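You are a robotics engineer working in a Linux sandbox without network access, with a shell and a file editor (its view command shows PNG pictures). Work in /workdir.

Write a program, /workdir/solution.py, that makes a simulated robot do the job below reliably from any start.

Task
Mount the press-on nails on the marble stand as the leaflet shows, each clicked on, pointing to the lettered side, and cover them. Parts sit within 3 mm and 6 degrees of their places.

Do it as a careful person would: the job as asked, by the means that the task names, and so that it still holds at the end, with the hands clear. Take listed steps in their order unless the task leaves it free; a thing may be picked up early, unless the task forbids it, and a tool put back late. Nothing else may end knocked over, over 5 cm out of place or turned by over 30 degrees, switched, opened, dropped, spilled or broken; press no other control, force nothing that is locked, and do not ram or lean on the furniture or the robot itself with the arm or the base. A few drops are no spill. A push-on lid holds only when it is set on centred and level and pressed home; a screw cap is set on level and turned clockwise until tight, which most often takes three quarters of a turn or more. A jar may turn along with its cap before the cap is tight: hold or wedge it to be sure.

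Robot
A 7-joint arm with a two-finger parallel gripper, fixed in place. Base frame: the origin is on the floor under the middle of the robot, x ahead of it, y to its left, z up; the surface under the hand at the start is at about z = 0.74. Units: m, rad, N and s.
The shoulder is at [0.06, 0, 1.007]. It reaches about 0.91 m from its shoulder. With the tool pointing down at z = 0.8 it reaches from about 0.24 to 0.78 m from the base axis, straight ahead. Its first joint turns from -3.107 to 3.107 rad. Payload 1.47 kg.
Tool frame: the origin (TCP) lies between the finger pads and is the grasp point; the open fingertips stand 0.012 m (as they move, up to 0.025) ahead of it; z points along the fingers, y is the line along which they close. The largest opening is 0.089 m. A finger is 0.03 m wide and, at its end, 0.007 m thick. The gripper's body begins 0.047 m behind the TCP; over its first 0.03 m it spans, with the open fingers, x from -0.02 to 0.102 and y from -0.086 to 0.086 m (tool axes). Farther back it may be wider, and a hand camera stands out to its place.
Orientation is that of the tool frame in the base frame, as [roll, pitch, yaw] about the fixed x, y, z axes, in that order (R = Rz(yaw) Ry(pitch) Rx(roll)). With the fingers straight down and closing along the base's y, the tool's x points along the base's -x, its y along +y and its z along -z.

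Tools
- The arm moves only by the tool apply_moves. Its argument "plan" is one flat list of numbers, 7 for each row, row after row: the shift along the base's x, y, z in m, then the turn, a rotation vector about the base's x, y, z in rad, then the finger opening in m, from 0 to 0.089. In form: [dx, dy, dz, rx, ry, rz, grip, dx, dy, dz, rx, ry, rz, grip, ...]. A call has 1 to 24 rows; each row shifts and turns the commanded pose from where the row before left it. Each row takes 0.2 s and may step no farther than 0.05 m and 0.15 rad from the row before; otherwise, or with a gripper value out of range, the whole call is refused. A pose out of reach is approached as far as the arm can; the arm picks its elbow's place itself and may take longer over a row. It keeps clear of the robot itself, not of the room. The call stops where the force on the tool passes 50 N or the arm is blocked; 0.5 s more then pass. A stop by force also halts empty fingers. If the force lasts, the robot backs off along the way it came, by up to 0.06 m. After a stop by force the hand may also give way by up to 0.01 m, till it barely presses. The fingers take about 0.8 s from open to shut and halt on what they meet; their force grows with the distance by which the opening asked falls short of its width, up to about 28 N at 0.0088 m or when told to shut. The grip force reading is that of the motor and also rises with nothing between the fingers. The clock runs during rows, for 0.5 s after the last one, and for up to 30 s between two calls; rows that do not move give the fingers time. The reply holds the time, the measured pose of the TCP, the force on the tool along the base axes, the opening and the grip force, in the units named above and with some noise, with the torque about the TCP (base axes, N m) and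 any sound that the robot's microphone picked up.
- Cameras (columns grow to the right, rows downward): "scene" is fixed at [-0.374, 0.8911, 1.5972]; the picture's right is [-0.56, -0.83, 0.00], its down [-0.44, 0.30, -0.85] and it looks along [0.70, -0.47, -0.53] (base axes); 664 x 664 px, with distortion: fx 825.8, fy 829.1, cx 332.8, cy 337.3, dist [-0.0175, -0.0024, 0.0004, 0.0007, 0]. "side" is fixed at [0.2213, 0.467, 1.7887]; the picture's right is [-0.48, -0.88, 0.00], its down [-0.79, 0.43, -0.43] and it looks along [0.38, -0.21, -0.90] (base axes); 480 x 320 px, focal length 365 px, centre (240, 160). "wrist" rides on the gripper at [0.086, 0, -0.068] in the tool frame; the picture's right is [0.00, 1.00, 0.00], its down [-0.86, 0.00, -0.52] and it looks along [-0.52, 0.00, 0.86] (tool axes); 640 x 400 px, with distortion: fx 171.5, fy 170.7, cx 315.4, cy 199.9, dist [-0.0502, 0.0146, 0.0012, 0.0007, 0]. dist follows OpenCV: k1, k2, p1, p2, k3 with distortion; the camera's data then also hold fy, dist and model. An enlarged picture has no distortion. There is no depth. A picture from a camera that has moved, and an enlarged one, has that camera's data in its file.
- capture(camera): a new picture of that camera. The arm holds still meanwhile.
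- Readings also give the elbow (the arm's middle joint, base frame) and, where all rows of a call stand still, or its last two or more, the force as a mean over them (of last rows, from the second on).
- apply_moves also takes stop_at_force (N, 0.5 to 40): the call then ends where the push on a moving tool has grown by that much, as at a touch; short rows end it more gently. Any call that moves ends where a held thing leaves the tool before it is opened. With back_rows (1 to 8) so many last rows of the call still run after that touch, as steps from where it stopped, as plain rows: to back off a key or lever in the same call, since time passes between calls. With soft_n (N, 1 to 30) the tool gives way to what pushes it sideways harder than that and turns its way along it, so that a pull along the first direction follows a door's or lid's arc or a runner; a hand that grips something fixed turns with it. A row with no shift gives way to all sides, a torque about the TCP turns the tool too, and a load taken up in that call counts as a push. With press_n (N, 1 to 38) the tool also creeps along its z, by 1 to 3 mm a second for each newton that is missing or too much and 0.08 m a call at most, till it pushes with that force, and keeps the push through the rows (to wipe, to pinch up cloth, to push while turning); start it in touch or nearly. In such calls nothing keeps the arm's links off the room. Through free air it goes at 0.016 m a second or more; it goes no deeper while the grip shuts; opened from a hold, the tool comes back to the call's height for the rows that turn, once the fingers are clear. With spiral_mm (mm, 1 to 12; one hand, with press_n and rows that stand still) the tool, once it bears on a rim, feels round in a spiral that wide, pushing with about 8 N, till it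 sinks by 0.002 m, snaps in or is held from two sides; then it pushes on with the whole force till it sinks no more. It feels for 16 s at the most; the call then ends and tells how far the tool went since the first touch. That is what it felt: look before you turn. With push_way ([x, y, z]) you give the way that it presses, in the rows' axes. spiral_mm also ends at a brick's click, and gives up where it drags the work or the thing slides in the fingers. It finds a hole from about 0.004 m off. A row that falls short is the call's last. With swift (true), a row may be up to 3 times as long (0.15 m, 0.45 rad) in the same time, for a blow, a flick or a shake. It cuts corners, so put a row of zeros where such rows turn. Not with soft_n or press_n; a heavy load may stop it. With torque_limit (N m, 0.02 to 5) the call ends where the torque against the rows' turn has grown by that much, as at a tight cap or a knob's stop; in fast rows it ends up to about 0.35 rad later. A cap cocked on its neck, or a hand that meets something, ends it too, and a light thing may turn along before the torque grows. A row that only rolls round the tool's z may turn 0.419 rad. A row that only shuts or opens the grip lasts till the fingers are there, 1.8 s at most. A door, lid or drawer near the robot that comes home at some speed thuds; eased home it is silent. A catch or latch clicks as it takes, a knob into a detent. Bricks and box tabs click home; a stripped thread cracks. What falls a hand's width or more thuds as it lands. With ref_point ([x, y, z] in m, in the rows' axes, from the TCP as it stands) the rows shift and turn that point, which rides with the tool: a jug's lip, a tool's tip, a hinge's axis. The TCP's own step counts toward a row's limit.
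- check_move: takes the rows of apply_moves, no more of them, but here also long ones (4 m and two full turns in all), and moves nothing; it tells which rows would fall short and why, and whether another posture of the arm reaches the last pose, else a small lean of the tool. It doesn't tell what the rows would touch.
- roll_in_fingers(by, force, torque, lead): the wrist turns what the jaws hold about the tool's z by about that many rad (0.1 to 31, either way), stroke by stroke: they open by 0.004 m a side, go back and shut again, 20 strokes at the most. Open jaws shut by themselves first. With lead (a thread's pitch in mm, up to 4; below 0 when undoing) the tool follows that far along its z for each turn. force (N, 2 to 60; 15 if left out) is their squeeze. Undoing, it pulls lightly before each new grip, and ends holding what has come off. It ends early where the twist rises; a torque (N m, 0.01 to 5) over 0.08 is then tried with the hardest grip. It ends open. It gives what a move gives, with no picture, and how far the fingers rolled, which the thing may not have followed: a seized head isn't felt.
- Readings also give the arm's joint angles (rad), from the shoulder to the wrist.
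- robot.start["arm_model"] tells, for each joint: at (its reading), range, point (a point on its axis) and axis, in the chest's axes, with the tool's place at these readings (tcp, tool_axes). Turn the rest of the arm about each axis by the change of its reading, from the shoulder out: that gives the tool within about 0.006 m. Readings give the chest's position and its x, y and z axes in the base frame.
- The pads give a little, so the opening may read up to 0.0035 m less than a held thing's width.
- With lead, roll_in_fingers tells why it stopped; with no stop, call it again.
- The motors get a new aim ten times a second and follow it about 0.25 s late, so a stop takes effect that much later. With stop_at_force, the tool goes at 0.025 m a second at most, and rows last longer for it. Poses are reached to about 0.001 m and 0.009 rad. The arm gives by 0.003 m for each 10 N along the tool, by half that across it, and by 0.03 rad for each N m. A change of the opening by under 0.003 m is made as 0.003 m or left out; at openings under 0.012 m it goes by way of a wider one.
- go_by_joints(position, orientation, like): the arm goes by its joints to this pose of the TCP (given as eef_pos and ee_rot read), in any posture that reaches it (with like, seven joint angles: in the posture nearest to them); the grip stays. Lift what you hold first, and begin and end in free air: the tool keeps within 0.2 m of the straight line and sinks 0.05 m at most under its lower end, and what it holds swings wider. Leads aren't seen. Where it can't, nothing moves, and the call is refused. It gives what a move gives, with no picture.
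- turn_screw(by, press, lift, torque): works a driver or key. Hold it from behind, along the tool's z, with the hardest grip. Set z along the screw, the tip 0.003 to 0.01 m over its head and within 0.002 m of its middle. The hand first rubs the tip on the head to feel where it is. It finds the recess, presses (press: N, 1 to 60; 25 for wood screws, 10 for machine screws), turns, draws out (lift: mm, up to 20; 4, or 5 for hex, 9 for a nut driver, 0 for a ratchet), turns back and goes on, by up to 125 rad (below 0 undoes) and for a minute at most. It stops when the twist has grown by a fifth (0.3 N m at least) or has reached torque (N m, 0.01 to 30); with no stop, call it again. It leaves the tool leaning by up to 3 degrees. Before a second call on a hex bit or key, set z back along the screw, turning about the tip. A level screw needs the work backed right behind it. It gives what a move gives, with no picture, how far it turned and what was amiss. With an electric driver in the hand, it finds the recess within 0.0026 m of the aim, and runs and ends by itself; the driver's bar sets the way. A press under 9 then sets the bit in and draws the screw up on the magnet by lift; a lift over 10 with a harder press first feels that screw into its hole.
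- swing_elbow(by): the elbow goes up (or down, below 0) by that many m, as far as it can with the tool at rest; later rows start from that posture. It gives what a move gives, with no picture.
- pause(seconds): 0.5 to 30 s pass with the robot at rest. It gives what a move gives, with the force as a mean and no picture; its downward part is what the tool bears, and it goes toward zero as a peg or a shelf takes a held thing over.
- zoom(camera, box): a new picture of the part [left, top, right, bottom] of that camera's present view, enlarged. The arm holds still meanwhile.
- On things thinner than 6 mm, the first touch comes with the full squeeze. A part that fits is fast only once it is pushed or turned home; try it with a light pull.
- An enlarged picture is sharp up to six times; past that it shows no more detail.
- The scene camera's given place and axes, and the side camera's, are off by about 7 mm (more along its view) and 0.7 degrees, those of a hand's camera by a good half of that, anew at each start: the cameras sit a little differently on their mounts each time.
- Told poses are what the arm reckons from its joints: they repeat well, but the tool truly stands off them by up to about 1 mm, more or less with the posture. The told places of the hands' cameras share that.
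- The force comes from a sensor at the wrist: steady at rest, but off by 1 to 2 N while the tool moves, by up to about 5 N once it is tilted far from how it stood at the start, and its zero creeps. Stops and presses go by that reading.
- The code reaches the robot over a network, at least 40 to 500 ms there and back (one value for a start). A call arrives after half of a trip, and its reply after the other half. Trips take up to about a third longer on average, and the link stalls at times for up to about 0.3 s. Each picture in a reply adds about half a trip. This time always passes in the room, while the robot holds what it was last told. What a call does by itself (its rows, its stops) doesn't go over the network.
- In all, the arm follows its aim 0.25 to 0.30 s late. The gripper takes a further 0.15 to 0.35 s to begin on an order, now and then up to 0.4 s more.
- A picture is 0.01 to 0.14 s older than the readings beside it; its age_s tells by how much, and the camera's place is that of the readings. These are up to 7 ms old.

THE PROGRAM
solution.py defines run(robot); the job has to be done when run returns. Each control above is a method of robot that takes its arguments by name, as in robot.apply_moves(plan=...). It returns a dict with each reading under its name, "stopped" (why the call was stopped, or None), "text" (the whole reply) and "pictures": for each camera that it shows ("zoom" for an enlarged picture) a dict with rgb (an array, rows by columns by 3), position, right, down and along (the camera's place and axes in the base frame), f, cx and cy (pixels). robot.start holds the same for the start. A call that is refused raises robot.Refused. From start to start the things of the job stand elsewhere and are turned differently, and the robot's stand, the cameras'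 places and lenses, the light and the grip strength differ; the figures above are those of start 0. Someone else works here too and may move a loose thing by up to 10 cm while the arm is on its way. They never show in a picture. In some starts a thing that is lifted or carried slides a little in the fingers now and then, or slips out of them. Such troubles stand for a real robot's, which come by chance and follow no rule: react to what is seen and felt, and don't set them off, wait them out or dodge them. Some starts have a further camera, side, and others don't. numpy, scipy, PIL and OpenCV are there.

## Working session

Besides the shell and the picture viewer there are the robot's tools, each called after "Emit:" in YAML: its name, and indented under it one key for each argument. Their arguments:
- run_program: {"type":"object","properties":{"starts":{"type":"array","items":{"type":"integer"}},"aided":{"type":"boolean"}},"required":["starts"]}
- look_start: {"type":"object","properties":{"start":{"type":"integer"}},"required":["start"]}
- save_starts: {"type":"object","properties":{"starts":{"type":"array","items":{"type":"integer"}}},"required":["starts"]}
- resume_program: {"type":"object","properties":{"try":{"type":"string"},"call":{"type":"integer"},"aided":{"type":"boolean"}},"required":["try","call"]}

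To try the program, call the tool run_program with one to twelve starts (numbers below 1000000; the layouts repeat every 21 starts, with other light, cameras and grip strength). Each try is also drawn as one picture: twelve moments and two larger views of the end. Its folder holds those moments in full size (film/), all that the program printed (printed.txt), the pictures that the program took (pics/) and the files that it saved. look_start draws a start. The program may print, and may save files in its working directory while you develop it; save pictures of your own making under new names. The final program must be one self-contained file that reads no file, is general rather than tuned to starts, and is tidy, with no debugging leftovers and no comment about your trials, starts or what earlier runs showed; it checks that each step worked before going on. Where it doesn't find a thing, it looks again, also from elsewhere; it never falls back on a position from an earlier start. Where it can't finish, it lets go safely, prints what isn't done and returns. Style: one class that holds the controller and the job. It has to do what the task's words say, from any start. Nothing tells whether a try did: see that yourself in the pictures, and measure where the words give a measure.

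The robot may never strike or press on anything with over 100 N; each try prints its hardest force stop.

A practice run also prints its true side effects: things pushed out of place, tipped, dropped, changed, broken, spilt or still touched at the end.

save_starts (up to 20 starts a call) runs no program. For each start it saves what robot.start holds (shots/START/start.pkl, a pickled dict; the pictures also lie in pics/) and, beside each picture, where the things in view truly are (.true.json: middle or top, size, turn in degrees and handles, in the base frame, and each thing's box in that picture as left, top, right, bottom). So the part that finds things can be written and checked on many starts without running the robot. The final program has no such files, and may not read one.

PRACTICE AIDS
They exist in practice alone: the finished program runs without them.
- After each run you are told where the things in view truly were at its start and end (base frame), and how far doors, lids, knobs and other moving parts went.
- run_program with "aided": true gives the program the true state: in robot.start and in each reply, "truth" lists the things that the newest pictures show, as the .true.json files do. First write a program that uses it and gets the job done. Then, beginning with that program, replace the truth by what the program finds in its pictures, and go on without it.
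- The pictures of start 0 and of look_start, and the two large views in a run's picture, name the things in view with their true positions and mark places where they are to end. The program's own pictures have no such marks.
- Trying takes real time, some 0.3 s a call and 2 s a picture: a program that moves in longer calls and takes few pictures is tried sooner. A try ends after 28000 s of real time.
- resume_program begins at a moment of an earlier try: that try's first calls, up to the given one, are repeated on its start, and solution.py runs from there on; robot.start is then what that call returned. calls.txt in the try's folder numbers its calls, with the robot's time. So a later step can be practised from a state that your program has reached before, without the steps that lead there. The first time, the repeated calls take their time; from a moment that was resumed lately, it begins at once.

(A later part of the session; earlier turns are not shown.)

```bash
cd /workdir; ls; wc -l src/*.py; cat src/a_head.py
```

```text
_m.py
_s.py
build.sh
cal.pkl
crop.py
data.py
dbg.py
devlib.py
dump.py
e.py
e0.py
e1.py
f1.py
f2.py
f3.py
lg.sh
m.png
mk.sh
mont.py
off.py
p1.py
p2.py
p3.py
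pics
q1.py
q2.py
q3.py
q4.py
q5.py
res.pkl
runs
sb.sh
shots
solution.py
src
src_v0
src_v1
src_v2
src_v3
src_v4
src_v5
st.pkl
start0
t1.py
t10.py
t2.py
t3.py
t4.py
t5.py
t6.py
t7.py
t8.py
t9.py
u1.py
u10.py
u11.py
u2.py
u3.py
u4.py
u5.py
u6.py
u7.py
u8.py
u9.py
w1.py
w10.py
w2.py
w3.py
w4.py
w5.py
w6.py
w7.pkl
w7.py
w8.py
w9.py
x1.npy
x2.npy
x_run.py
y1.py
y2.py
y3.py
y4.py
y5.py
y6.pkl
y6.py
y7.py
y8.py
z1.py
z2.py
z3.py
z4.py
z5.py
z6.py
z7.py
   240 src/a_head.py
   311 src/b_motion.py
    99 src/c_camera.py
   290 src/d_vision.py
    44 src/dev_collect.py
   102 src/dev_log.py
    81 src/e_survey.py
   153 src/f_grasp.py
   197 src/g_find.py
   411 src/h_job.py
    31 src/x_chaos.py
    18 src/x_comp.py
    21 src/x_cover.py
  1998 total
"""Mounts five press-on nails on their marble stand and covers them.

Every part is located by fitting its known outline to enlarged pictures of the
hand camera.  Parts that lie tipped over or cannot be taken from straight above
are first stood up in front of the stand.  Units are m, rad and N; shapes are
written in mm.
"""
from collections import Counter
from dataclasses import dataclass
from itertools import product
from types import SimpleNamespace as Record

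import cv2
import numpy as np
from scipy.spatial.transform import Rotation

MM = 0.001
DEG = np.pi / 180
UP = np.array([0.0, 0.0, 1.0])

# Nails in the leaflet's order, thumb to little finger: length and width.
NAILS = {"red": (33, 15.8), "pink": (30, 13), "white": (32, 14), "purple": (30, 12.8), "blue": (26, 12)}
# Cross-sections of a shell: place along it, half width, arch (as shares) and ridge height.
SHELL = [(-.42, .22, .05, 15.8), (-.38, .36, .15, 15.7), (-.28, .495, .3, 16.2), (-.12, .5, .3, 16.6),
         (.04, .51, .31, 16.6), (.22, .45, .25, 16.3), (.38, .34, .14, 15.6), (.5, .2, .05, 14.9),
         (.58, .05, .01, 14.6)]
# Turned shapes as convex pieces of (radius, height).
SOCKET = [(5.85, 0), (6.25, .4), (6.25, 13.4)]
HOLDER = [[(9, 0), (9.85, .8), (9.85, 13.7), (6.1, 17.8)], [(6.1, 17.8), (6.1, 34)],
          [(8.1, 34), (8.85, 34.8), (8.85, 37.2), (8.1, 38)], [(3.25, 38), (3.25, 45), (2.25, 46)]]
KNOB = [(8, 66), (8, 84)]
MARBLE = (250, 80, 0, 20)
PLATE = (220, 48, 20, 27)
BOARD = (280, 90, 0, 8)
COVER = (228, 56, 0, 66)
LEAFLET = (420, 297, 63 * DEG)
# Roll and pitch, in degrees, at which things come to rest on the flat, and at which they may lean on something.
RESTS = {"holder": [(0, 0), (92, 0)], "cover": [(0, 0)], **dict.fromkeys(
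    NAILS, [(0, 0), (90, 0), (-90, 0), (132, 0), (-132, 0), (165, 0), (-165, 0), (0, -70), (0, 48)])}
PROPPED = {"holder": [(roll, 0) for roll in (20, 40, 65, 115, 140, 165)], "cover": [(15, 0), (30, 0)],
           **dict.fromkeys(NAILS, [(45, 0), (-45, 0), (180, 70), (180, -70), *product(range(-135, 181, 45), (-35, 35))])}
HOLE_PITCH = 44 * MM
SEATS = dict(zip(NAILS, range(-2, 3)), cover=0)
PEGS = [(55 * i, -12) for i in range(-2, 3)]
# Heights on the stand, in mm: of the foot of a seated thing, and of the rim on which it stops when it is set off centre.
FITS = {"holder": (20, 27), "cover": (20, 27), **dict.fromkeys(NAILS, (58, 66))}
# How far beside its seat a thing bears flat on that rim, along and across the stand.
RIM_SPOTS = {"holder": [(0, -14)], "cover": [], **dict.fromkeys(NAILS, [(4.7, 0)])}
SKIN = 1.5 * MM
# How far the joints give (rad for each N m), and the hand itself along and about its axes (m for each N, rad for each N m).
JOINT_GIVE = np.repeat([1.2e-3, 1.85e-3], (4, 3))
HAND_GIVE = np.diag([0.15 * MM, 0.15 * MM, 0.3 * MM, 0.03, 0.03, 0.03])
# How far a told pose of the camera is off from one posture to the next.
SLACK = np.repeat([0.7 * MM, 0.12 * DEG], 3)
WIDE_OPEN = 0.089
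# The elbow angle past which the arm gets in its own way.
FOLDED = 2.85
# Room between each open pad and a part, with its cost, and the leans that the hand may take.
ROOMS = ((6 * MM, 0.0), (3.5 * MM, 0.5), (2 * MM, 1.3))
LEANS = np.arange(-62, 55, 4) * DEG
# Colours as log(red / green) and log(blue / green), with the table top as the white balance's reference.
TABLE_TINT = np.array([0.91, 1.0, 0.935])
COLOURS = {"table": [(-.09, -.07), (-.09, .02)], "mat": [(-.25, .36), (-.14, .22), (-.05, .1)],
           "wood": [(.09, -.21), (.2, -.36)], "cloth": [(.14, .25)], "white": [(.035, -.03)],
           "holder": [(.03, -.47), (.22, -.58), (.35, -.9)], "red": [(.95, 0), (.7, -.2)], "pink": [(.4, .12)],
           "purple": [(.42, .58)], "blue": [(-.5, .44), (-.41, .35)], "dark": []}
# How things show in a picture: colours, thinnest stripe (mm), least and most area (square mm), height (mm).
LOOKS = {"cover": (["holder", "wood"], 2, 100, 700, 75), "holder": (["holder"], 2, 50, 2500, 22),
         **{kind: ([kind], 1.5, 14, 700, 12) for kind in ("red", "purple", "pink", "blue")},
         "white": (["white"], 5, 50, 700, 10)}
# Bearings, in degrees, of the far and the near pictures of a survey; repeated surveys take the two sets in turn.
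TILES = [((44, 15, -15, -44), (-40, 0, 40)), ((56, 28, 0, -28, -56), (-60, -20, 20, 60))]
MAP_STEP = 2 * MM
MAP_GRID = np.dstack(np.meshgrid(np.arange(0.1, 1.1, MAP_STEP), np.arange(-0.85, 0.85, MAP_STEP)))
CLASS = {name: index for index, name in enumerate(COLOURS)}


@dataclass(eq=False)
class Thing:
    """Something on the table: its origin is the middle of its foot, and a nail's x axis points to its tip."""
    kind: str
    name: str
    place: np.ndarray
    axes: np.ndarray
    share: float = 0.0
    lift: float = 0.0
    seat: int = None
    clicked: bool = False
    place_in_hand: np.ndarray = None
    axes_in_hand: np.ndarray = None


class Setback(Exception):
    """A step did not work and has to be tried afresh."""


def turn(vector):
    return Rotation.from_rotvec(vector).as_matrix()


def rotvec(matrix):
    return Rotation.from_matrix(matrix).as_rotvec()


def unit(vector):
    return vector / (np.linalg.norm(vector, axis=-1, keepdims=True) + 1e-12)


def heading(vector):
    return np.arctan2(vector[1], vector[0])


def wrap(angle):
    return (angle + np.pi) % (2 * np.pi) - np.pi


def level(yaw):
    return np.array([np.cos(yaw), np.sin(yaw), 0.0])


def hand_axes(yaw, lean=0.0):
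    """Fingers down, camera looking towards yaw; a positive lean lowers the camera's side."""
    return turn(yaw * UP) @ turn([0, -lean, 0]) @ np.diag([-1.0, 1.0, -1.0])


def fingertip(opening):
    """How far the fingertips stand ahead of the TCP."""
    return np.sqrt(0.055 ** 2 - ((opening - 0.017) / 2) ** 2) - 0.0299


def turned(profile, sides=40):
    angles = np.arange(sides) * 2 * np.pi / sides
    return np.array([[r * np.cos(a), r * np.sin(a), z] for r, z in profile for a in angles]) * MM


def cuboid(length, width, bottom, top):
    return np.array([[x * length, y * width, z] for x in (-.5, .5) for y in (-.5, .5) for z in (bottom, top)]) * MM


def shell(length, width):
    points = []
    for along, half, arch, ridge in SHELL:
        points += [[along * length, c * half * width, ridge - arch * width * c * c]
                   for c in (-1, -.75, -.4, 0, .4, .75, 1)]
        points += [[along * length, c * half * width, ridge - arch * width - .7] for c in (-.95, .95)]
    return np.array(points) * MM


def wires(*box):
    """The edges of a box, cut into short runs of ten points each."""
    points, runs = cuboid(*box), []
    for i, bit in product(range(8), (1, 2, 4)):
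        if not i & bit:
            count = round(np.linalg.norm(points[i | bit] - points[i]) / 0.028)
            runs.append(np.linspace(points[i], points[i | bit], 10 * count + 2)[1:-1].reshape(count, 10, 3))
    return np.vstack(runs)


def sheet(length, height, slope):
    return cuboid(length, 1, 0, height) @ turn([np.pi / 2 - slope, 0, 0])


def colour_table():
    """The nearest colour for each pair of log ratios, in steps of 0.01 from -1.28 on."""
    grid = np.moveaxis(np.mgrid[-128:128, -128:128], 0, -1) / 100
    owners, tints = zip(*[(CLASS[name], tint) for name in COLOURS for tint in COLOURS[name]])
    return np.array(owners, np.uint8)[np.linalg.norm(grid[:, :, None] - tints, axis=-1).argmin(-1)]


def disc(diameter):
    return cv2.getStructuringElement(cv2.MORPH_ELLIPSE, (int(diameter) // 2 * 2 + 1,) * 2)


def paint(mask, pixels, value=1):
    """Fills the convex hull of some pixels."""
    hull = cv2.convexHull(np.clip(pixels, -30000, 30000).astype(np.float32))
    return cv2.fillConvexPoly(mask, np.round(hull * 16).astype(np.int32), value, shift=4)


def pose(kind, place, axes):
    return Thing(kind, f"{kind} nail" if kind in NAILS else kind, np.array(place, float), np.array(axes, float))


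def tilt(thing):
    return np.arccos(np.clip(thing.axes[2, 2], -1, 1))


def corners(thing, pieces=None):
    """The points of each convex piece of a thing, in the base frame."""
    return [piece @ thing.axes.T + thing.place for piece in pieces or SHAPES[thing.kind]]


def rank(thing):
    """The leaflet's order: holders, nails, cover."""
    return {"holder": 0, "cover": 2}.get(thing.kind, 1)


def middle(thing):
    return thing.place + thing.axes[:, 2] * {"holder": 22, "cover": 75}.get(thing.kind, 10) * MM


NEAREST_COLOUR = colour_table()
COVER_WIRES = np.vstack([wires(228, 56, 0, 65), wires(225, 53, 0, 63.5)])
SHAPES = {colour: [shell(*size), turned(SOCKET)] for colour, size in NAILS.items()}
SHAPES.update(holder=[turned(piece) for piece in HOLDER], hole=[turned([(10.5, PLATE[3])])],
              stand=[cuboid(*PLATE)], board=[cuboid(*BOARD)],
              cover=[turned(KNOB, 8)], case=[cuboid(*COVER)], marble=[cuboid(*MARBLE)],
              leaflet=[sheet(*LEAFLET)], fingertips=[cuboid(1, 12.4, -8, 0) + (14.5 * MM, 0, fingertip(0))])
BODIES = {kind: np.vstack(SHAPES[kind])[::3] for kind in (*NAILS, "holder")}
BODIES["cover"] = np.vstack([*SHAPES["case"], *SHAPES["cover"], wires(*COVER)[:, ::5].reshape(-1, 3)])


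class NailDisplay:
    """The arm's controller and the job."""

    def __init__(self, robot):
        self.robot = robot
        start = robot.start
        model, chest = start["arm_model"], np.array(start["chest position"])
        self.arm = Record(at=np.array(model["at"]), points=np.array(model["point"]) + chest,
                          axes=unit(np.array(model["axis"])), tcp=np.array(model["tcp"]) + chest,
                          tool=Rotation.from_matrix(np.transpose(model["tool_axes"])).as_matrix(),
                          low=np.array(model["range"])[:, 0], high=np.array(model["range"])[:, 1])
        self.shoulder = self.arm.points[0]
        self.grip = min(start["width"], WIDE_OPEN)
        self.held = self.ignored = None
        self.snapped = False
        self.task, self.failures, self.vain_searches = None, Counter(), 0
        self.chance = np.random.default_rng(0)
        self.read(start)
        self.lens = start["pictures"]["wrist"]
        self.mount_place = self.axes.T @ (self.lens["position"] - self.tcp)
        self.mount_axes = self.axes.T @ self.camera_axes(self.lens)
        self.mount_error = np.zeros(6)
        self.balance = self.dim = self.table_top = None
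        self.table, self.haze = 0.74, 0
        self.calibrated = self.stand_moved = False
        self.stand = self.cover = self.leaflet = self.last_seen = None
        self.parts, self.boards, self.clutter = [], [], []
```

```bash
cd /workdir; cat src/g_find.py
```

```text
    # ---- Finding the things

    def over_stand(self, along, height, yaw=0.0):
        """Brings the TCP to a height over the plate, with the camera on the lettered side."""
        stand = self.stand
        self.travel(stand.place + stand.axes @ (along, 0, PLATE[3] * MM + height),
                    hand_axes(heading(stand.axes[:, 1]) + yaw))
        self.settle()

    def calibrate(self):
        """Feels the height of the plate, then learns from pictures of it how the camera sits on its mount."""
        self.stand_clear(0)
        self.over_stand(HOLE_PITCH / 2, 0.11)
        shut = self.picture(self.tcp + 0.02 * self.axes[:, 2], 0.02)
        self.reach(self.tcp - 0.072 * UP)
        if not self.feel_down(0.026):
            raise Setback("the stand was not felt")
        self.table = self.stand.place[2] = self.tcp[2] - fingertip(0) - PLATE[3] * MM
        self.stand_clear(WIDE_OPEN)
        views = []
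        for along, height, yaw in ((0, 100, 0), (0, 100, -80), (0, 100, -40), (0, 100, 40), (0, 100, 80), (70, 100, 0),
                                   (-70, 100, 0), (0, 200, 0)):
            self.over_stand(along * MM, height * MM, yaw * DEG)
            views.append(self.picture(self.stand.place + PLATE[3] * MM * UP, 0.09))
        self.fit_mount(views, shut)
        self.calibrated = True
        return views

    def fit_mount(self, views, shut):
        """Corrects the camera's mount till pictures of the stand agree and one of the shut fingertips shows them right."""
        for view in views:
            seen = self.refit(self.stand, view, (6, 6, 6, 0, 0, 2), self.stand.axes, 6)
            view.slack[:3] = (self.stand.place - seen.place) @ view.axes
        if self.fit(self.stand, views, (8, 8, 0, 0, 0, 2), (7, 7, 5, 4, 4), calibrate=True) < 0.8:
            raise Setback("the stand was not seen clearly")
        tips = self.refit(pose("fingertips", shut.tcp, shut.tool), shut, (2, 2, 0, 0, 0, 0), shut.tool)
        if tips.share > 0.35:
            shut.anchor = pose("fingertips", shut.tcp, shut.tool)
            shift = np.r_[(shut.tcp - tips.place) @ shut.axes, 0, 0, 0]
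            self.mount_error = self.mount_error + shift
            for view in views:
                view.slack = view.slack - shift
            self.fit(self.stand, views + [shut], (4, 4, 0, 0, 0, 2), (7, 5, 4, 4), calibrate=True)

    def survey(self):
        """Maps the whole table; returns the pictures."""
        self.haze = 90
        self.stand_clear(WIDE_OPEN)
        views = list(self.tiles())
        if self.balance is None:
            self.set_balance(views)
        self.map_table(views)
        if self.stand_moved or not self.calibrated:
            self.map_stand(views)
        if self.calibrated:
            return views
        closer = self.calibrate()
        self.map_table(views)
        return views + closer[-1:]

    def missing(self):
        wanted = Counter(holder=len(NAILS), **dict.fromkeys(SEATS, 1))
        return wanted - Counter(thing.kind for thing in self.things())

    def lose(self, thing, reason):
        """Forgets where a thing is, so that it is looked for; returns the setback."""
        self.held = None
        self.last_seen = np.r_[thing.place[:2], self.table]
        if thing is self.cover:
            self.cover = None
        else:
            self.parts.remove(thing)
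        return Setback(f"the {thing.name} {reason}")

    def search(self):
        """Looks for what is missing: round the place where it was last seen, or else all over the table."""
        near, self.last_seen = self.last_seen, None
        if self.calibrated and not self.stand_moved and (
                self.vain_searches if near is None else self.distance(near, [self.solid(self.stand, *MARBLE)]) < 0):
            self.check_seats()
            if not self.missing():
                return
        if near is None:
            views = self.survey()
        else:
            self.haze = 50 if self.cover else 90
            self.stand_clear(WIDE_OPEN)
            self.face(near, 0.3, (15, 30, 45))
            views = [self.picture(near, 0.14)]
        if self.cover is None:
            self.examine(views, ["cover"], lambda seen: np.linalg.norm(seen.place - self.stand.place))
        if self.cover:
            self.haze = 50
            self.examine(views, ["holder"], lambda seen: (seen.area < 200, -heading(seen.place)))
            self.examine(views, list(NAILS), lambda seen: (seen.kind == "white", -seen.area))
        if near is None and self.missing():
            self.vain_searches += 1
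            raise Setback("not found: " + ", ".join(self.missing()))

    def check_seats(self):
        """Looks whether missing parts sit at their places after all."""
        self.haze = 50 if self.cover else 90
        for kind, seat in [(kind, seat) for kind in self.missing() if kind != "cover" for seat in self.free_seats(kind)]:
            if kind in self.missing() and (kind == "holder" or seat not in self.free_seats("holder")):
                self.stand_clear(WIDE_OPEN)
                self.over_stand(seat * HOLE_PITCH, 0.1)
                goal = self.goal(kind, seat)
                view = self.picture(middle(goal), 0.035)
                guesses = [pose(kind, goal.place, turn(yaw * DEG * UP) @ goal.axes)
                           for yaw in range(0, 360 if kind in NAILS else 1, 15)]
                for guess in guesses:
                    guess.share = self.fit(guess, [view], (2, 2, 0, 0, 0, 8), (20, 14, 10, 7, 5, 4))
                part = max(guesses, key=lambda guess: guess.share)
                if part.share > 0.45 and np.linalg.norm(part.place - goal.place) < 4 * MM:
                    part.seat = seat
                    self.parts.append(part)

    def examine(self, views, kinds, order):
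        """Inspects the sightings of some kinds in turn, till none of these kinds is missing."""
        visited = []
        for seen in sorted((seen for view in views for seen in self.sightings(view) if seen.kind in kinds), key=order):
            wanted = [kind for kind in kinds if kind in self.missing()]
            settled = visited + [middle(thing) for thing in self.things() if thing.kind in kinds and thing.seat is None]
            if not wanted or seen.kind not in wanted + ["white"] or any(
                    np.linalg.norm(np.cross(place - seen.eye, seen.ray)) < 0.012 for place in settled):
                continue
            visited.append(seen.place)
            try:
                self.inspect(wanted, seen.place)
                self.note_lying_cover(seen)
            except Setback:
                self.stand_clear(WIDE_OPEN)

    def inspect(self, kinds, near):
        """Looks closely at a point, from several sides if need be, and takes note of the thing that is there."""
        yaws = np.arange(0, 360, 20) * DEG
        for _ in range(3):
            self.face(near, 0.17, (30, 45, 58), yaws)
            yaws = yaws[np.abs(wrap(yaws - heading(-self.axes[:, 0]))) > 45 * DEG]
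            views, found = [], []
            for reach in (0.045, 0.035):
                if views:
                    self.sidestep()
                views.append(self.picture(near, reach))
                misses = [(np.linalg.norm(np.cross(near - seen.eye, seen.ray)), seen)
                          for seen in self.sightings(views[-1]) if seen.kind in kinds or seen.kind == "white" and kinds[0] in NAILS]
                if misses and min(miss for miss, _ in misses) < 0.03:
                    found.append(min(misses, key=lambda pair: pair[0])[1])
                    across = [np.eye(3) - np.outer(seen.ray, seen.ray) for seen in found]
                    near = near + np.linalg.solve(sum(across) + 0.01 * np.eye(3),
                                                  sum(part @ (seen.eye - near) for part, seen in zip(across, found)))
                if not found:
                    return
            known = self.things() + [self.leaflet]
            guesses = [self.recognise(kind, near, views, known) for kind in kinds
                       if any(seen.kind in (kind, "white") for seen in found)]
            thing = max(guesses, key=lambda guess: guess.share)
            if thing.share < 0.65:
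                propped = self.recognise(thing.kind, near, views, known, rests=PROPPED)
                thing = propped if propped.share > thing.share + 0.05 else thing
            if thing.share > 0.55 and self.note(thing, views) or self.note_lying_cover(found[-1]):
                return

    def note_lying_cover(self, knob):
        """Looks for a fallen cover on its side, round a sighting of its knob; tells whether it was found there."""
        if self.cover or not self.failures["cover"]:
            return False
        cover = pose("cover", knob.eye, turn([np.pi / 2, 0, 0]))
        cover.place += knob.eye + knob.ray * (self.table + COVER[1] / 2 * MM - knob.eye[2]) / knob.ray[2] - middle(cover)
        if self.face_cover(cover, 180, 12) > 0.5:
            self.cover = cover
        return self.cover is not None

    def note(self, thing, views):
        """Rests a thing that was found on what bears it and adds it to those known; tells whether it is sound."""
        centre = middle(thing)
        upright = tilt(thing) < 7 * DEG
        if upright:
            thing.axes = turn(heading(thing.axes[:, 0]) * UP)
            thing.place += centre - middle(thing)
        points = np.vstack(corners(thing, SHAPES["case"] if thing.kind == "cover" else None))
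        gap = (points[:, 2] - self.floor(points)).min()
        if abs(gap) < 3 * MM and (upright or thing.kind != "cover"):
            self.fit(thing, views, (2, 2, 0, 0, 0, 3), (8, 5, 4))
            thing.lift = gap
            thing.place[2] -= gap
        if thing.kind != "cover":
            self.parts.append(thing)
        elif tilt(thing) < 45 * DEG and self.face_cover(thing, 90) > (0.5 if upright else 0.38):
            self.cover = thing
        else:
            return False
        for seat in self.free_seats(thing.kind):
            if upright and np.linalg.norm(thing.place - self.goal(thing.kind, seat).place) < 3 * MM:
                thing.seat = seat
        return True
```

```bash
cd /workdir; cat src/h_job.py
```

```text
    # ---- Handling

    def hold(self, thing):
        self.held = thing
        thing.axes_in_hand, thing.place_in_hand = self.axes.T @ thing.axes, self.axes.T @ (thing.place - self.tcp)

    def hand_pose(self, place, axes):
        """The tool pose at which the held thing has this pose."""
        tool = axes @ self.held.axes_in_hand.T
        return place - tool @ self.held.place_in_hand, tool

    def hover(self, grasp, height):
        """Comes to a height over a grasp, and feels its way where the hand has little room."""
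        spots = grasp.tcp + (height + np.arange(0, 0.1, 0.01))[:, None] * UP
        gap = self.hand_clearance(spots, np.array([grasp.axes] * len(spots)), self.grip, self.solids())
        above = spots[np.minimum(gap, 0.011).argmax()]
        self.travel(above, grasp.axes, self.inverse(above[None], grasp.axes[None], grasp.joints[None])[0][0])
        self.settle()
        if above[2] > spots[0, 2]:
            self.reach(spots[0], grasp.axes, 2 * MM)

    def pick(self, thing, grasp):
        """Checks from just above that a thing is still there, comes down round it and grips it."""
        self.stand_clear(grasp.opening)
        lift, thing.lift = thing.lift * UP, 0.0
        thing.place, grasp.tcp = thing.place + lift, grasp.tcp + lift
        self.hover(grasp, np.ptp(np.vstack(corners(thing))[:, 2]) + 0.015)
        now = self.look_again(thing)
        twist = now.axes @ thing.axes.T
        if now.share < 0.38 or np.linalg.norm(middle(now) - middle(thing)) > 9 * MM or abs(rotvec(twist)[2]) > 12 * DEG:
            raise self.lose(thing, "is no longer where it was")
        tcp, axes = now.place + twist @ (grasp.tcp - thing.place), twist @ grasp.axes
        thing.place, thing.axes = now.place, now.axes
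        self.come_down(thing, tcp, axes, lift)
        self.set_grip(0)
        if self.width < 5 * MM or grasp.put is None and abs(self.width - grasp.width) > 3.5 * MM:
            self.set_grip(grasp.opening)
            raise self.lose(thing, "was not gripped well")
        thing.place = thing.place + axes[:, 1] * ((self.tcp - tcp) @ axes[:, 1])
        if thing.kind not in NAILS and grasp.put is None:
            thing.axes = self.axes @ hand_axes(np.pi / 2).T
        self.hold(thing)

    def look_again(self, thing):
        """Where one close picture shows a thing whose height and attitude are known."""
        view = self.picture(middle(thing), 0.032)
        now = max(self.recognise(thing.kind, middle(thing), [view], [], thing.axes),
                  self.refit(thing, view, (2, 2, 0, 0, 0, 6), np.eye(3)), key=lambda guess: guess.share)
        if thing.kind == "cover":
            now.share = min(now.share, self.face_cover(now, 25) + 0.15 * (tilt(now) > 3 * DEG))
        return now

    def come_down(self, thing, tcp, axes, lift):
        """Lowers the open fingers round a thing.  Close over a floor, they feel for it and take their height from it."""
        gap = self.hand_clearance(tcp[None] - lift, axes[None], self.grip, self.floors())[0] - SKIN
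        try:
            self.reach(np.r_[tcp[:2], self.tcp[2] - 8 * MM], axes)
            self.reach(tcp + 5 * MM * UP, axes)
        except Setback:
            raise self.lose(thing, "was in the way of the fingers") from None
        if self.feel_down(self.tcp[2] - tcp[2] + (gap + 3 * MM) * (gap < 2.5 * MM)):
            if self.tcp[2] > tcp[2] + 2 * MM:
                raise self.lose(thing, "was in the way of the fingers")
            thing.place[2] += self.tcp[2] + gap - tcp[2]
            tcp[2] = self.tcp[2] + gap
        if self.tcp[2] < tcp[2] - 0.4 * MM:
            self.reach(tcp, axes)

    def release(self, room):
        """Opens the fingers by some room on each side and lifts them off the thing."""
        thing, self.held = self.held, None
        self.set_grip(self.width + 2 * room)
        self.rise(np.ptp(np.vstack(corners(thing))[:, 2]) + 0.012)
        self.settle()

    def set_aside(self, lean, sag=0.0):
        """Sets the held thing down on a free part of the table, with the hand at a lean, allowing for some sag."""
        thing, load = self.held, self.load()
        others = self.solids()[1:]
        spots = np.array([(x, y, self.table + 5 * MM) for x in np.arange(0.33, 0.55, 0.03) for y in np.arange(-0.3, 0.5, 0.04)])
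        room = np.minimum(self.distance(spots, others), [self.on_table(spot) for spot in spots])
        cost = 40 * np.maximum(0, (0.15 if thing.kind == "cover" else 0.09) - room) + np.linalg.norm(spots - (thing.place + self.stand.place) / 2, axis=1)
        choices = [(rank, yaw) for rank in cost.argsort()[:6] for yaw in np.arange(0, 360, 30) * DEG]
        axes = np.array([hand_axes(yaw, lean) for _, yaw in choices])
        points = load @ axes.transpose(0, 2, 1)
        tcp = np.array([spots[rank] for rank, _ in choices]) - points.mean(1)
        tcp[:, 2] = self.table - points[..., 2].min(1)
        gap = self.hand_clearance(tcp, axes, self.width + 0.02, others, load)
        joints, effort = self.postures(tcp + (0.025 + sag) * UP, axes)
        total = effort + self.postures(tcp, axes)[1] + [4 * cost[rank] for rank, _ in choices] + 1000 * (gap < 0.012)
        best = total.argmin()
        if total[best] > 500:
            raise Setback("there was no room to set a thing down")
        self.travel(tcp[best] + (0.025 + sag) * UP, axes[best], joints[best])
        self.reach(tcp[best] + (0.01 + sag) * UP, axes[best])
        self.put_down(0.025 + sag)

    def put_down(self, depth):
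        """Lowers the held thing till it touches, lets go and forgets its pose, which it may change as it settles."""
        thing = self.held
        self.feel_down(depth)
        self.release(0.01)
        self.lose(thing, "was put down")
        return thing

    # ---- Mounting

    def goal(self, kind, seat):
        stand = self.stand
        return pose(kind, stand.place + stand.axes @ (seat * HOLE_PITCH, 0, FITS[kind][0] * MM),
                    stand.axes @ turn(-np.pi / 2 * UP * (kind in NAILS)))

    def free_seats(self, kind):
        taken = [thing.seat for thing in self.things() if thing.kind == kind]
        return [seat for seat in (range(2, -3, -1) if kind == "holder" else [SEATS[kind]]) if seat not in taken]

    def look_at_stand(self):
        view = self.picture(self.stand.place + PLATE[3] * MM * UP, 0.085)
        stand = pose("stand", self.stand.place, self.stand.axes)
        if self.fit(stand, [view], (3, 3, 3, 0, 0, 2), (14, 10, 7, 5, 4)) < 0.4:
            self.stand_moved = True
            raise Setback("the stand is no longer where it was")
        top = PLATE[3] * MM * UP
        stand.place = self.ground_point(view, self.project(view, stand.place + top), self.table + top[2]) - top
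        self.place_stand(stand)

    def look_at_seat(self, kind, seat, view):
        """Corrects the stand's place by one of its holes or holders; tells whether a picture shows it."""
        known = self.goal("holder", seat)
        if kind == "hole":
            known = pose(kind, np.r_[known.place[:2], self.table], known.axes)
        now = self.refit(known, view, (2, 2, 0, 0, 0, 0), known.axes)
        if now.share > 0.4:
            self.place_stand(pose("stand", self.stand.place + now.place - known.place, self.stand.axes))
        return now.share > 0.4

    def look_in_hand(self):
        """Measures how the held thing sits in the fingers."""
        thing = self.held
        view = self.picture(middle(thing) - 0.008 * UP * (thing.kind == "holder"), 0.032)
        now = self.refit(thing, view, (2, 1, 0, 0, 2, 4 * (thing.kind in NAILS)), self.axes)
        if thing.kind == "cover":
            slid = self.refit(thing, view, (3, 1, 0, 0, 0, 0), self.axes[:, ::-1])
            if thing.place[2] - slid.place[2] > 3 * MM:
                now = slid
            now.place, now.axes = now.place + middle(now) - middle(pose("cover", now.place, thing.axes)), thing.axes
            now.share = min(now.share, self.face_cover(now, 20))
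        if now.share < 0.3:
            raise Setback(f"the {thing.name} has turned in the fingers")
        thing.place, thing.axes = now.place, now.axes
        self.hold(thing)
        return view

    def line_up(self, seat):
        """The pose that the held thing is to take, from a picture that shows it just above its place."""
        kind = self.held.kind
        view = self.look_in_hand()
        if kind == "cover":
            self.look_at_stand()
        elif not self.look_at_seat("holder" if kind in NAILS else "hole", seat, view):
            self.look_at_stand()
            if kind in NAILS:
                self.parts = [part for part in self.parts if (part.kind, part.seat) != ("holder", seat)]
            raise Setback(f"the place for the {self.held.name} is not as it should be")
        return self.goal(kind, seat)

    def insert(self, seat):
        """Lowers the held thing into its seat.  A part first touches the rim, which tells how deep it sits in the hand."""
        thing = self.held
        depth = (FITS[thing.kind][1] - FITS[thing.kind][0]) * MM
        goal = self.goal(thing.kind, seat)
        self.travel(*self.hand_pose(np.r_[goal.place[:2], self.table + 0.095], goal.axes))
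        self.settle()
        self.look_at_stand()
        self.look_in_hand()
        goal = self.goal(thing.kind, seat)
        self.reach(*self.hand_pose(goal.place + (depth + 7 * MM) * UP, goal.axes))
        for offset in RIM_SPOTS[thing.kind] + [(0, 0), (0, 0), (0, 1), (0, -1), (1, 0), (-1, 0)]:
            on_rim = offset in RIM_SPOTS[thing.kind]
            goal = self.line_up(seat)
            aim = goal.place + self.stand.axes[:, :2] @ offset * MM
            self.reach(*self.hand_pose(aim + (depth + (7 if on_rim else 2.5) * MM) * UP, goal.axes), 0.4 * MM)
            self.snapped = False
            if not self.feel_down(depth + 12 * MM, force=2.5 if on_rim else 7):
                raise Setback(f"the {thing.name} found nothing under it")
            height = thing.place[2] - goal.place[2]
            if height < depth / 2 and not on_rim:
                return
            thing.place[2] += depth - height
            self.hold(thing)
            self.rise(5 * MM)
            self.reach(*self.hand_pose(goal.place + (depth + 5 * MM) * UP, goal.axes), 1.5 * MM)
        raise Setback(f"the {thing.name} does not go in")

    def press(self):
        """Pushes straight down, harder and harder, till a snap is heard; tells whether it was.

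        The arm bends under the push, so its aim is led against the bending and the hand stays over the part.
        """
        self.settle()
        tcp, axes, rest = self.tcp, self.axes, self.wrench

        def bear(force):
            astray = np.r_[(tcp - self.tcp) * (1, 1, 0), rotvec(axes @ self.axes.T)]
            change = astray - self.compliance() @ (rest + (0, 0, force, 0, 0, 0) - self.wrench)
            return self.rows(change[:3], change[3:], 2)

        force = 0
        while not self.snapped and force < (31 if self.held else 42) and tcp[2] - self.tcp[2] < 3.5 * MM and bear(force + 3.5):
            force += 3.5
        for _ in range(8):
            if self.wrench[2] - rest[2] < 2:
                break
            bear(max(0, self.wrench[2] - rest[2] - 10))
        return self.snapped

    def confirm(self, thing):
        """Checks that a thing sits at its place."""
        goal = self.goal(thing.kind, thing.seat)
        now = self.look_again(pose(thing.kind, goal.place, thing.axes))
        if now.share < 0.36 or np.linalg.norm(now.place - goal.place) > 2.5 * MM:
            raise self.lose(thing, "does not sit at its place")
        thing.place, thing.axes = now.place, now.axes

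    def mount(self, thing):
        """Brings a thing to its seat or, if it cannot be taken the right way or is not due, stands it up elsewhere."""
        grasp = self.plan(thing)
        if grasp is None:
            self.failures[thing.kind] += 0.5
            self.make_room(thing)
            return
        if grasp.put is not None or any(rank(other) < rank(thing) for other in self.loose()):
            self.failures[thing.kind] += 0.25
            self.shift(thing, grasp)
            return
        if thing.kind == "cover" and not self.review():
            return
        self.pick(thing, grasp)
        self.rise(0.025)
        seat = self.free_seats(thing.kind)[0]
        self.insert(seat)
        thing.clicked = thing.kind in NAILS and self.press()
        thing.seat = seat
        self.release(4 * MM)
        self.confirm(thing)
        self.failures[thing.kind] /= 2

    def shift(self, thing, grasp):
        """Moves a thing to a free part of the table."""
        self.pick(thing, grasp)
        self.rise(0.025)
        self.set_aside(grasp.put or 0.0)
        self.inspect_again(thing)

    def make_room(self, thing):
        """Frees a part that offers no grasp: takes away a loose thing beside it, nudges it, or takes out a bare holder."""
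        topped = [part.seat for part in self.parts if part.kind in NAILS]
        beside = [other for other in self.things() if other is not thing
                  and self.distance(middle(thing), self.bulk(other)) < 0.04
                  and (other.seat is None or other.seat not in topped and self.failures[thing.kind] > 2)]
        for other in sorted(beside, key=lambda other: other.seat is not None):
            self.ignored = other
            helps, self.ignored = self.plan(thing), None
            grasp = helps and self.plan(other)
            if grasp:
                self.shift(other, grasp)
                return
        self.nudge(thing)

    def pushes(self, thing):
        """Ways to shove a part towards open room with the shut fingertips."""
        centre, solids = middle(thing), self.solids(thing)
        points = BODIES[thing.kind] @ thing.axes.T + thing.place - centre
        found = []
        for yaw, far in product(heading(self.stand.axes[:, 0]) + np.arange(0, 360, 22.5) * DEG, (0.02, 0.011)):
            way = level(yaw)
            ahead = self.distance(centre + points[::2] + far * way + 2 * MM * UP, solids[1:]).min()
            if ahead < -1.5 * MM or self.on_table(centre + far * way) < 0.05:
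                continue
            for across, lean, height in product((0, 180, 90, -90), (0, -25, 25, -50), (3, 6, 9)):
                axes = hand_axes(yaw + across * DEG, lean * DEG)
                tips = (cuboid(30, 14, 0, 0) + (0, 0, fingertip(0))) @ axes.T
                lead = tips[tips @ way > (tips @ way).max() - MM].mean(0)
                start = centre + way * ((points @ way).min() - 4 * MM) + (points[:, 2].min() + height * MM) * UP - lead
                path = start + np.vstack([np.outer((0.03, 0.012), UP), np.outer(np.linspace(0, far + 4 * MM, 4), way)])
                gap = self.hand_clearance(path, np.array([axes] * len(path)), 0, solids).min()
                if gap > 2.2 * MM:
                    found.append(Record(tcp=start, axes=axes, way=way, far=far + 4 * MM, cost=0.02 * abs(lean)
                                        + 0.4 * (across % 180 == 0) + 0.1 * height - 100 * far
                                        - 60 * min(ahead, 0.03) - 150 * min(gap, 8 * MM)))
        return found

    def nudge(self, thing):
        push = self.choose(self.pushes(thing), 1.0)
        if push is None:
            raise self.lose(thing, "cannot be reached")
        self.stand_clear(0)
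        self.hover(push, 0.035)
        self.lose(thing, "is being moved")
        self.reach(push.tcp, push.axes)
        self.move(push.tcp + push.far * push.way, step=3 * MM, stop_at_force=6)
        self.move(push.tcp, step=5 * MM)
        self.inspect_again(pose(thing.kind, thing.place + push.far * push.way, thing.axes))

    def inspect_again(self, thing):
        self.haze = 50
        self.stand_clear(WIDE_OPEN)
        self.inspect([thing.kind], middle(thing))

    def push_home(self, nail):
        """Clicks a nail on with the shut fingertips."""
        self.stand_clear(0)
        self.over_stand(nail.seat * HOLE_PITCH, nail.place[2] - self.table + 0.01 + fingertip(0))
        self.look_at_stand()
        self.confirm(nail)
        self.reach(nail.place + (0.021 + fingertip(0)) * UP)
        self.snapped = False
        if self.feel_down(0.01):
            self.press()
            nail.clicked = True
        self.rise(0.025)
        self.settle()
        self.confirm(nail)

    def askew(self, nail):
        allowed = min(3.5 + 0.5 * self.failures[nail.kind], 5) * DEG
        return abs(wrap(heading(nail.axes[:, 0]) - heading(-self.stand.axes[:, 1]))) > allowed

    def straighten(self, nail):
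        """Turns a mounted nail till it points to the lettered side."""
        self.failures[nail.kind] += 0.5
        grasp = self.choose(self.upright_grasps(nail), 0)
        if grasp is None:
            raise Setback(f"the {nail.name} cannot be turned")
        self.pick(nail, grasp)
        self.look_in_hand()
        self.reach(*self.hand_pose(nail.place, self.goal(nail.kind, nail.seat).axes))
        self.release(4 * MM)
        self.confirm(nail)

    # ---- The job

    def loose(self):
        return [thing for thing in self.things() if thing.seat is None]

    def undone(self):
        nails = {part.kind: part for part in self.parts if part.kind in NAILS and part.seat is not None}
        lacking = [f"{len(self.free_seats('holder'))} holders are not in their holes"] * bool(self.free_seats("holder"))
        for kind in NAILS:
            if kind not in nails:
                lacking.append(f"the {kind} nail is not mounted")
            elif not nails[kind].clicked or self.askew(nails[kind]):
                lacking.append(f"the {kind} nail is not clicked on straight")
        return lacking + ["the cover is not on"] * bool(self.free_seats("cover"))

    def step(self):
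        """Does the next thing in the leaflet's order, but first takes off the stand what has fallen on it."""
        if self.missing() or self.stand_moved:
            self.task = "search"
            self.search()
            self.stand_moved = False
            return
        self.haze, self.last_seen = 0, None
        for nail in self.parts:
            if nail.kind in NAILS and nail.seat is not None and (not nail.clicked or self.askew(nail)):
                self.task = nail.kind
                (self.straighten if nail.clicked else self.push_home)(nail)
                return
        over_marble = [self.solid(self.stand, *MARBLE[:2], 0, 200)]
        thing = min(self.loose(), key=lambda thing: (
            self.distance(middle(thing), over_marble) > 0, rank(thing),
            (tilt(thing) > 7 * DEG) + np.linalg.norm(thing.place - self.shoulder)
            + 3 * int(self.failures[thing.kind]) * self.chance.random()))
        self.task = thing.kind
        self.mount(thing)

    def review(self):
        """Looks over all the nails once more before they are covered; tells whether all is well."""
        self.stand_clear(WIDE_OPEN)
        self.over_stand(0, 0.13)
        self.look_at_stand()
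        nails = [part for part in self.parts if part.kind in NAILS]
        for nail in nails:
            self.confirm(nail)
        return not any(map(self.askew, nails))

    def let_go(self):
        """Sets down what the hand still holds, which may hang lower than is known."""
        for attempt in (lambda: (self.rise(0.03), self.set_aside(0.0, 0.025)), lambda: self.put_down(0.15)):
            try:
                if self.held:
                    attempt()
            except Setback as setback:
                print(f"Setback: {setback}.")

    def work(self):
        while self.undone() and max(self.failures.values(), default=0) < 9:
            try:
                self.step()
            except (Setback, self.robot.Refused, ValueError, cv2.error) as setback:
                print(f"Setback: {setback}.")
                self.failures[self.task] += 1
                self.let_go()
        self.haze = 150
        self.stand_clear(WIDE_OPEN)
        print("Not done: " + "; ".join(self.undone()) + "." if self.undone() else "The nails are mounted and covered.")


def run(robot):
    NailDisplay(robot).work()
```

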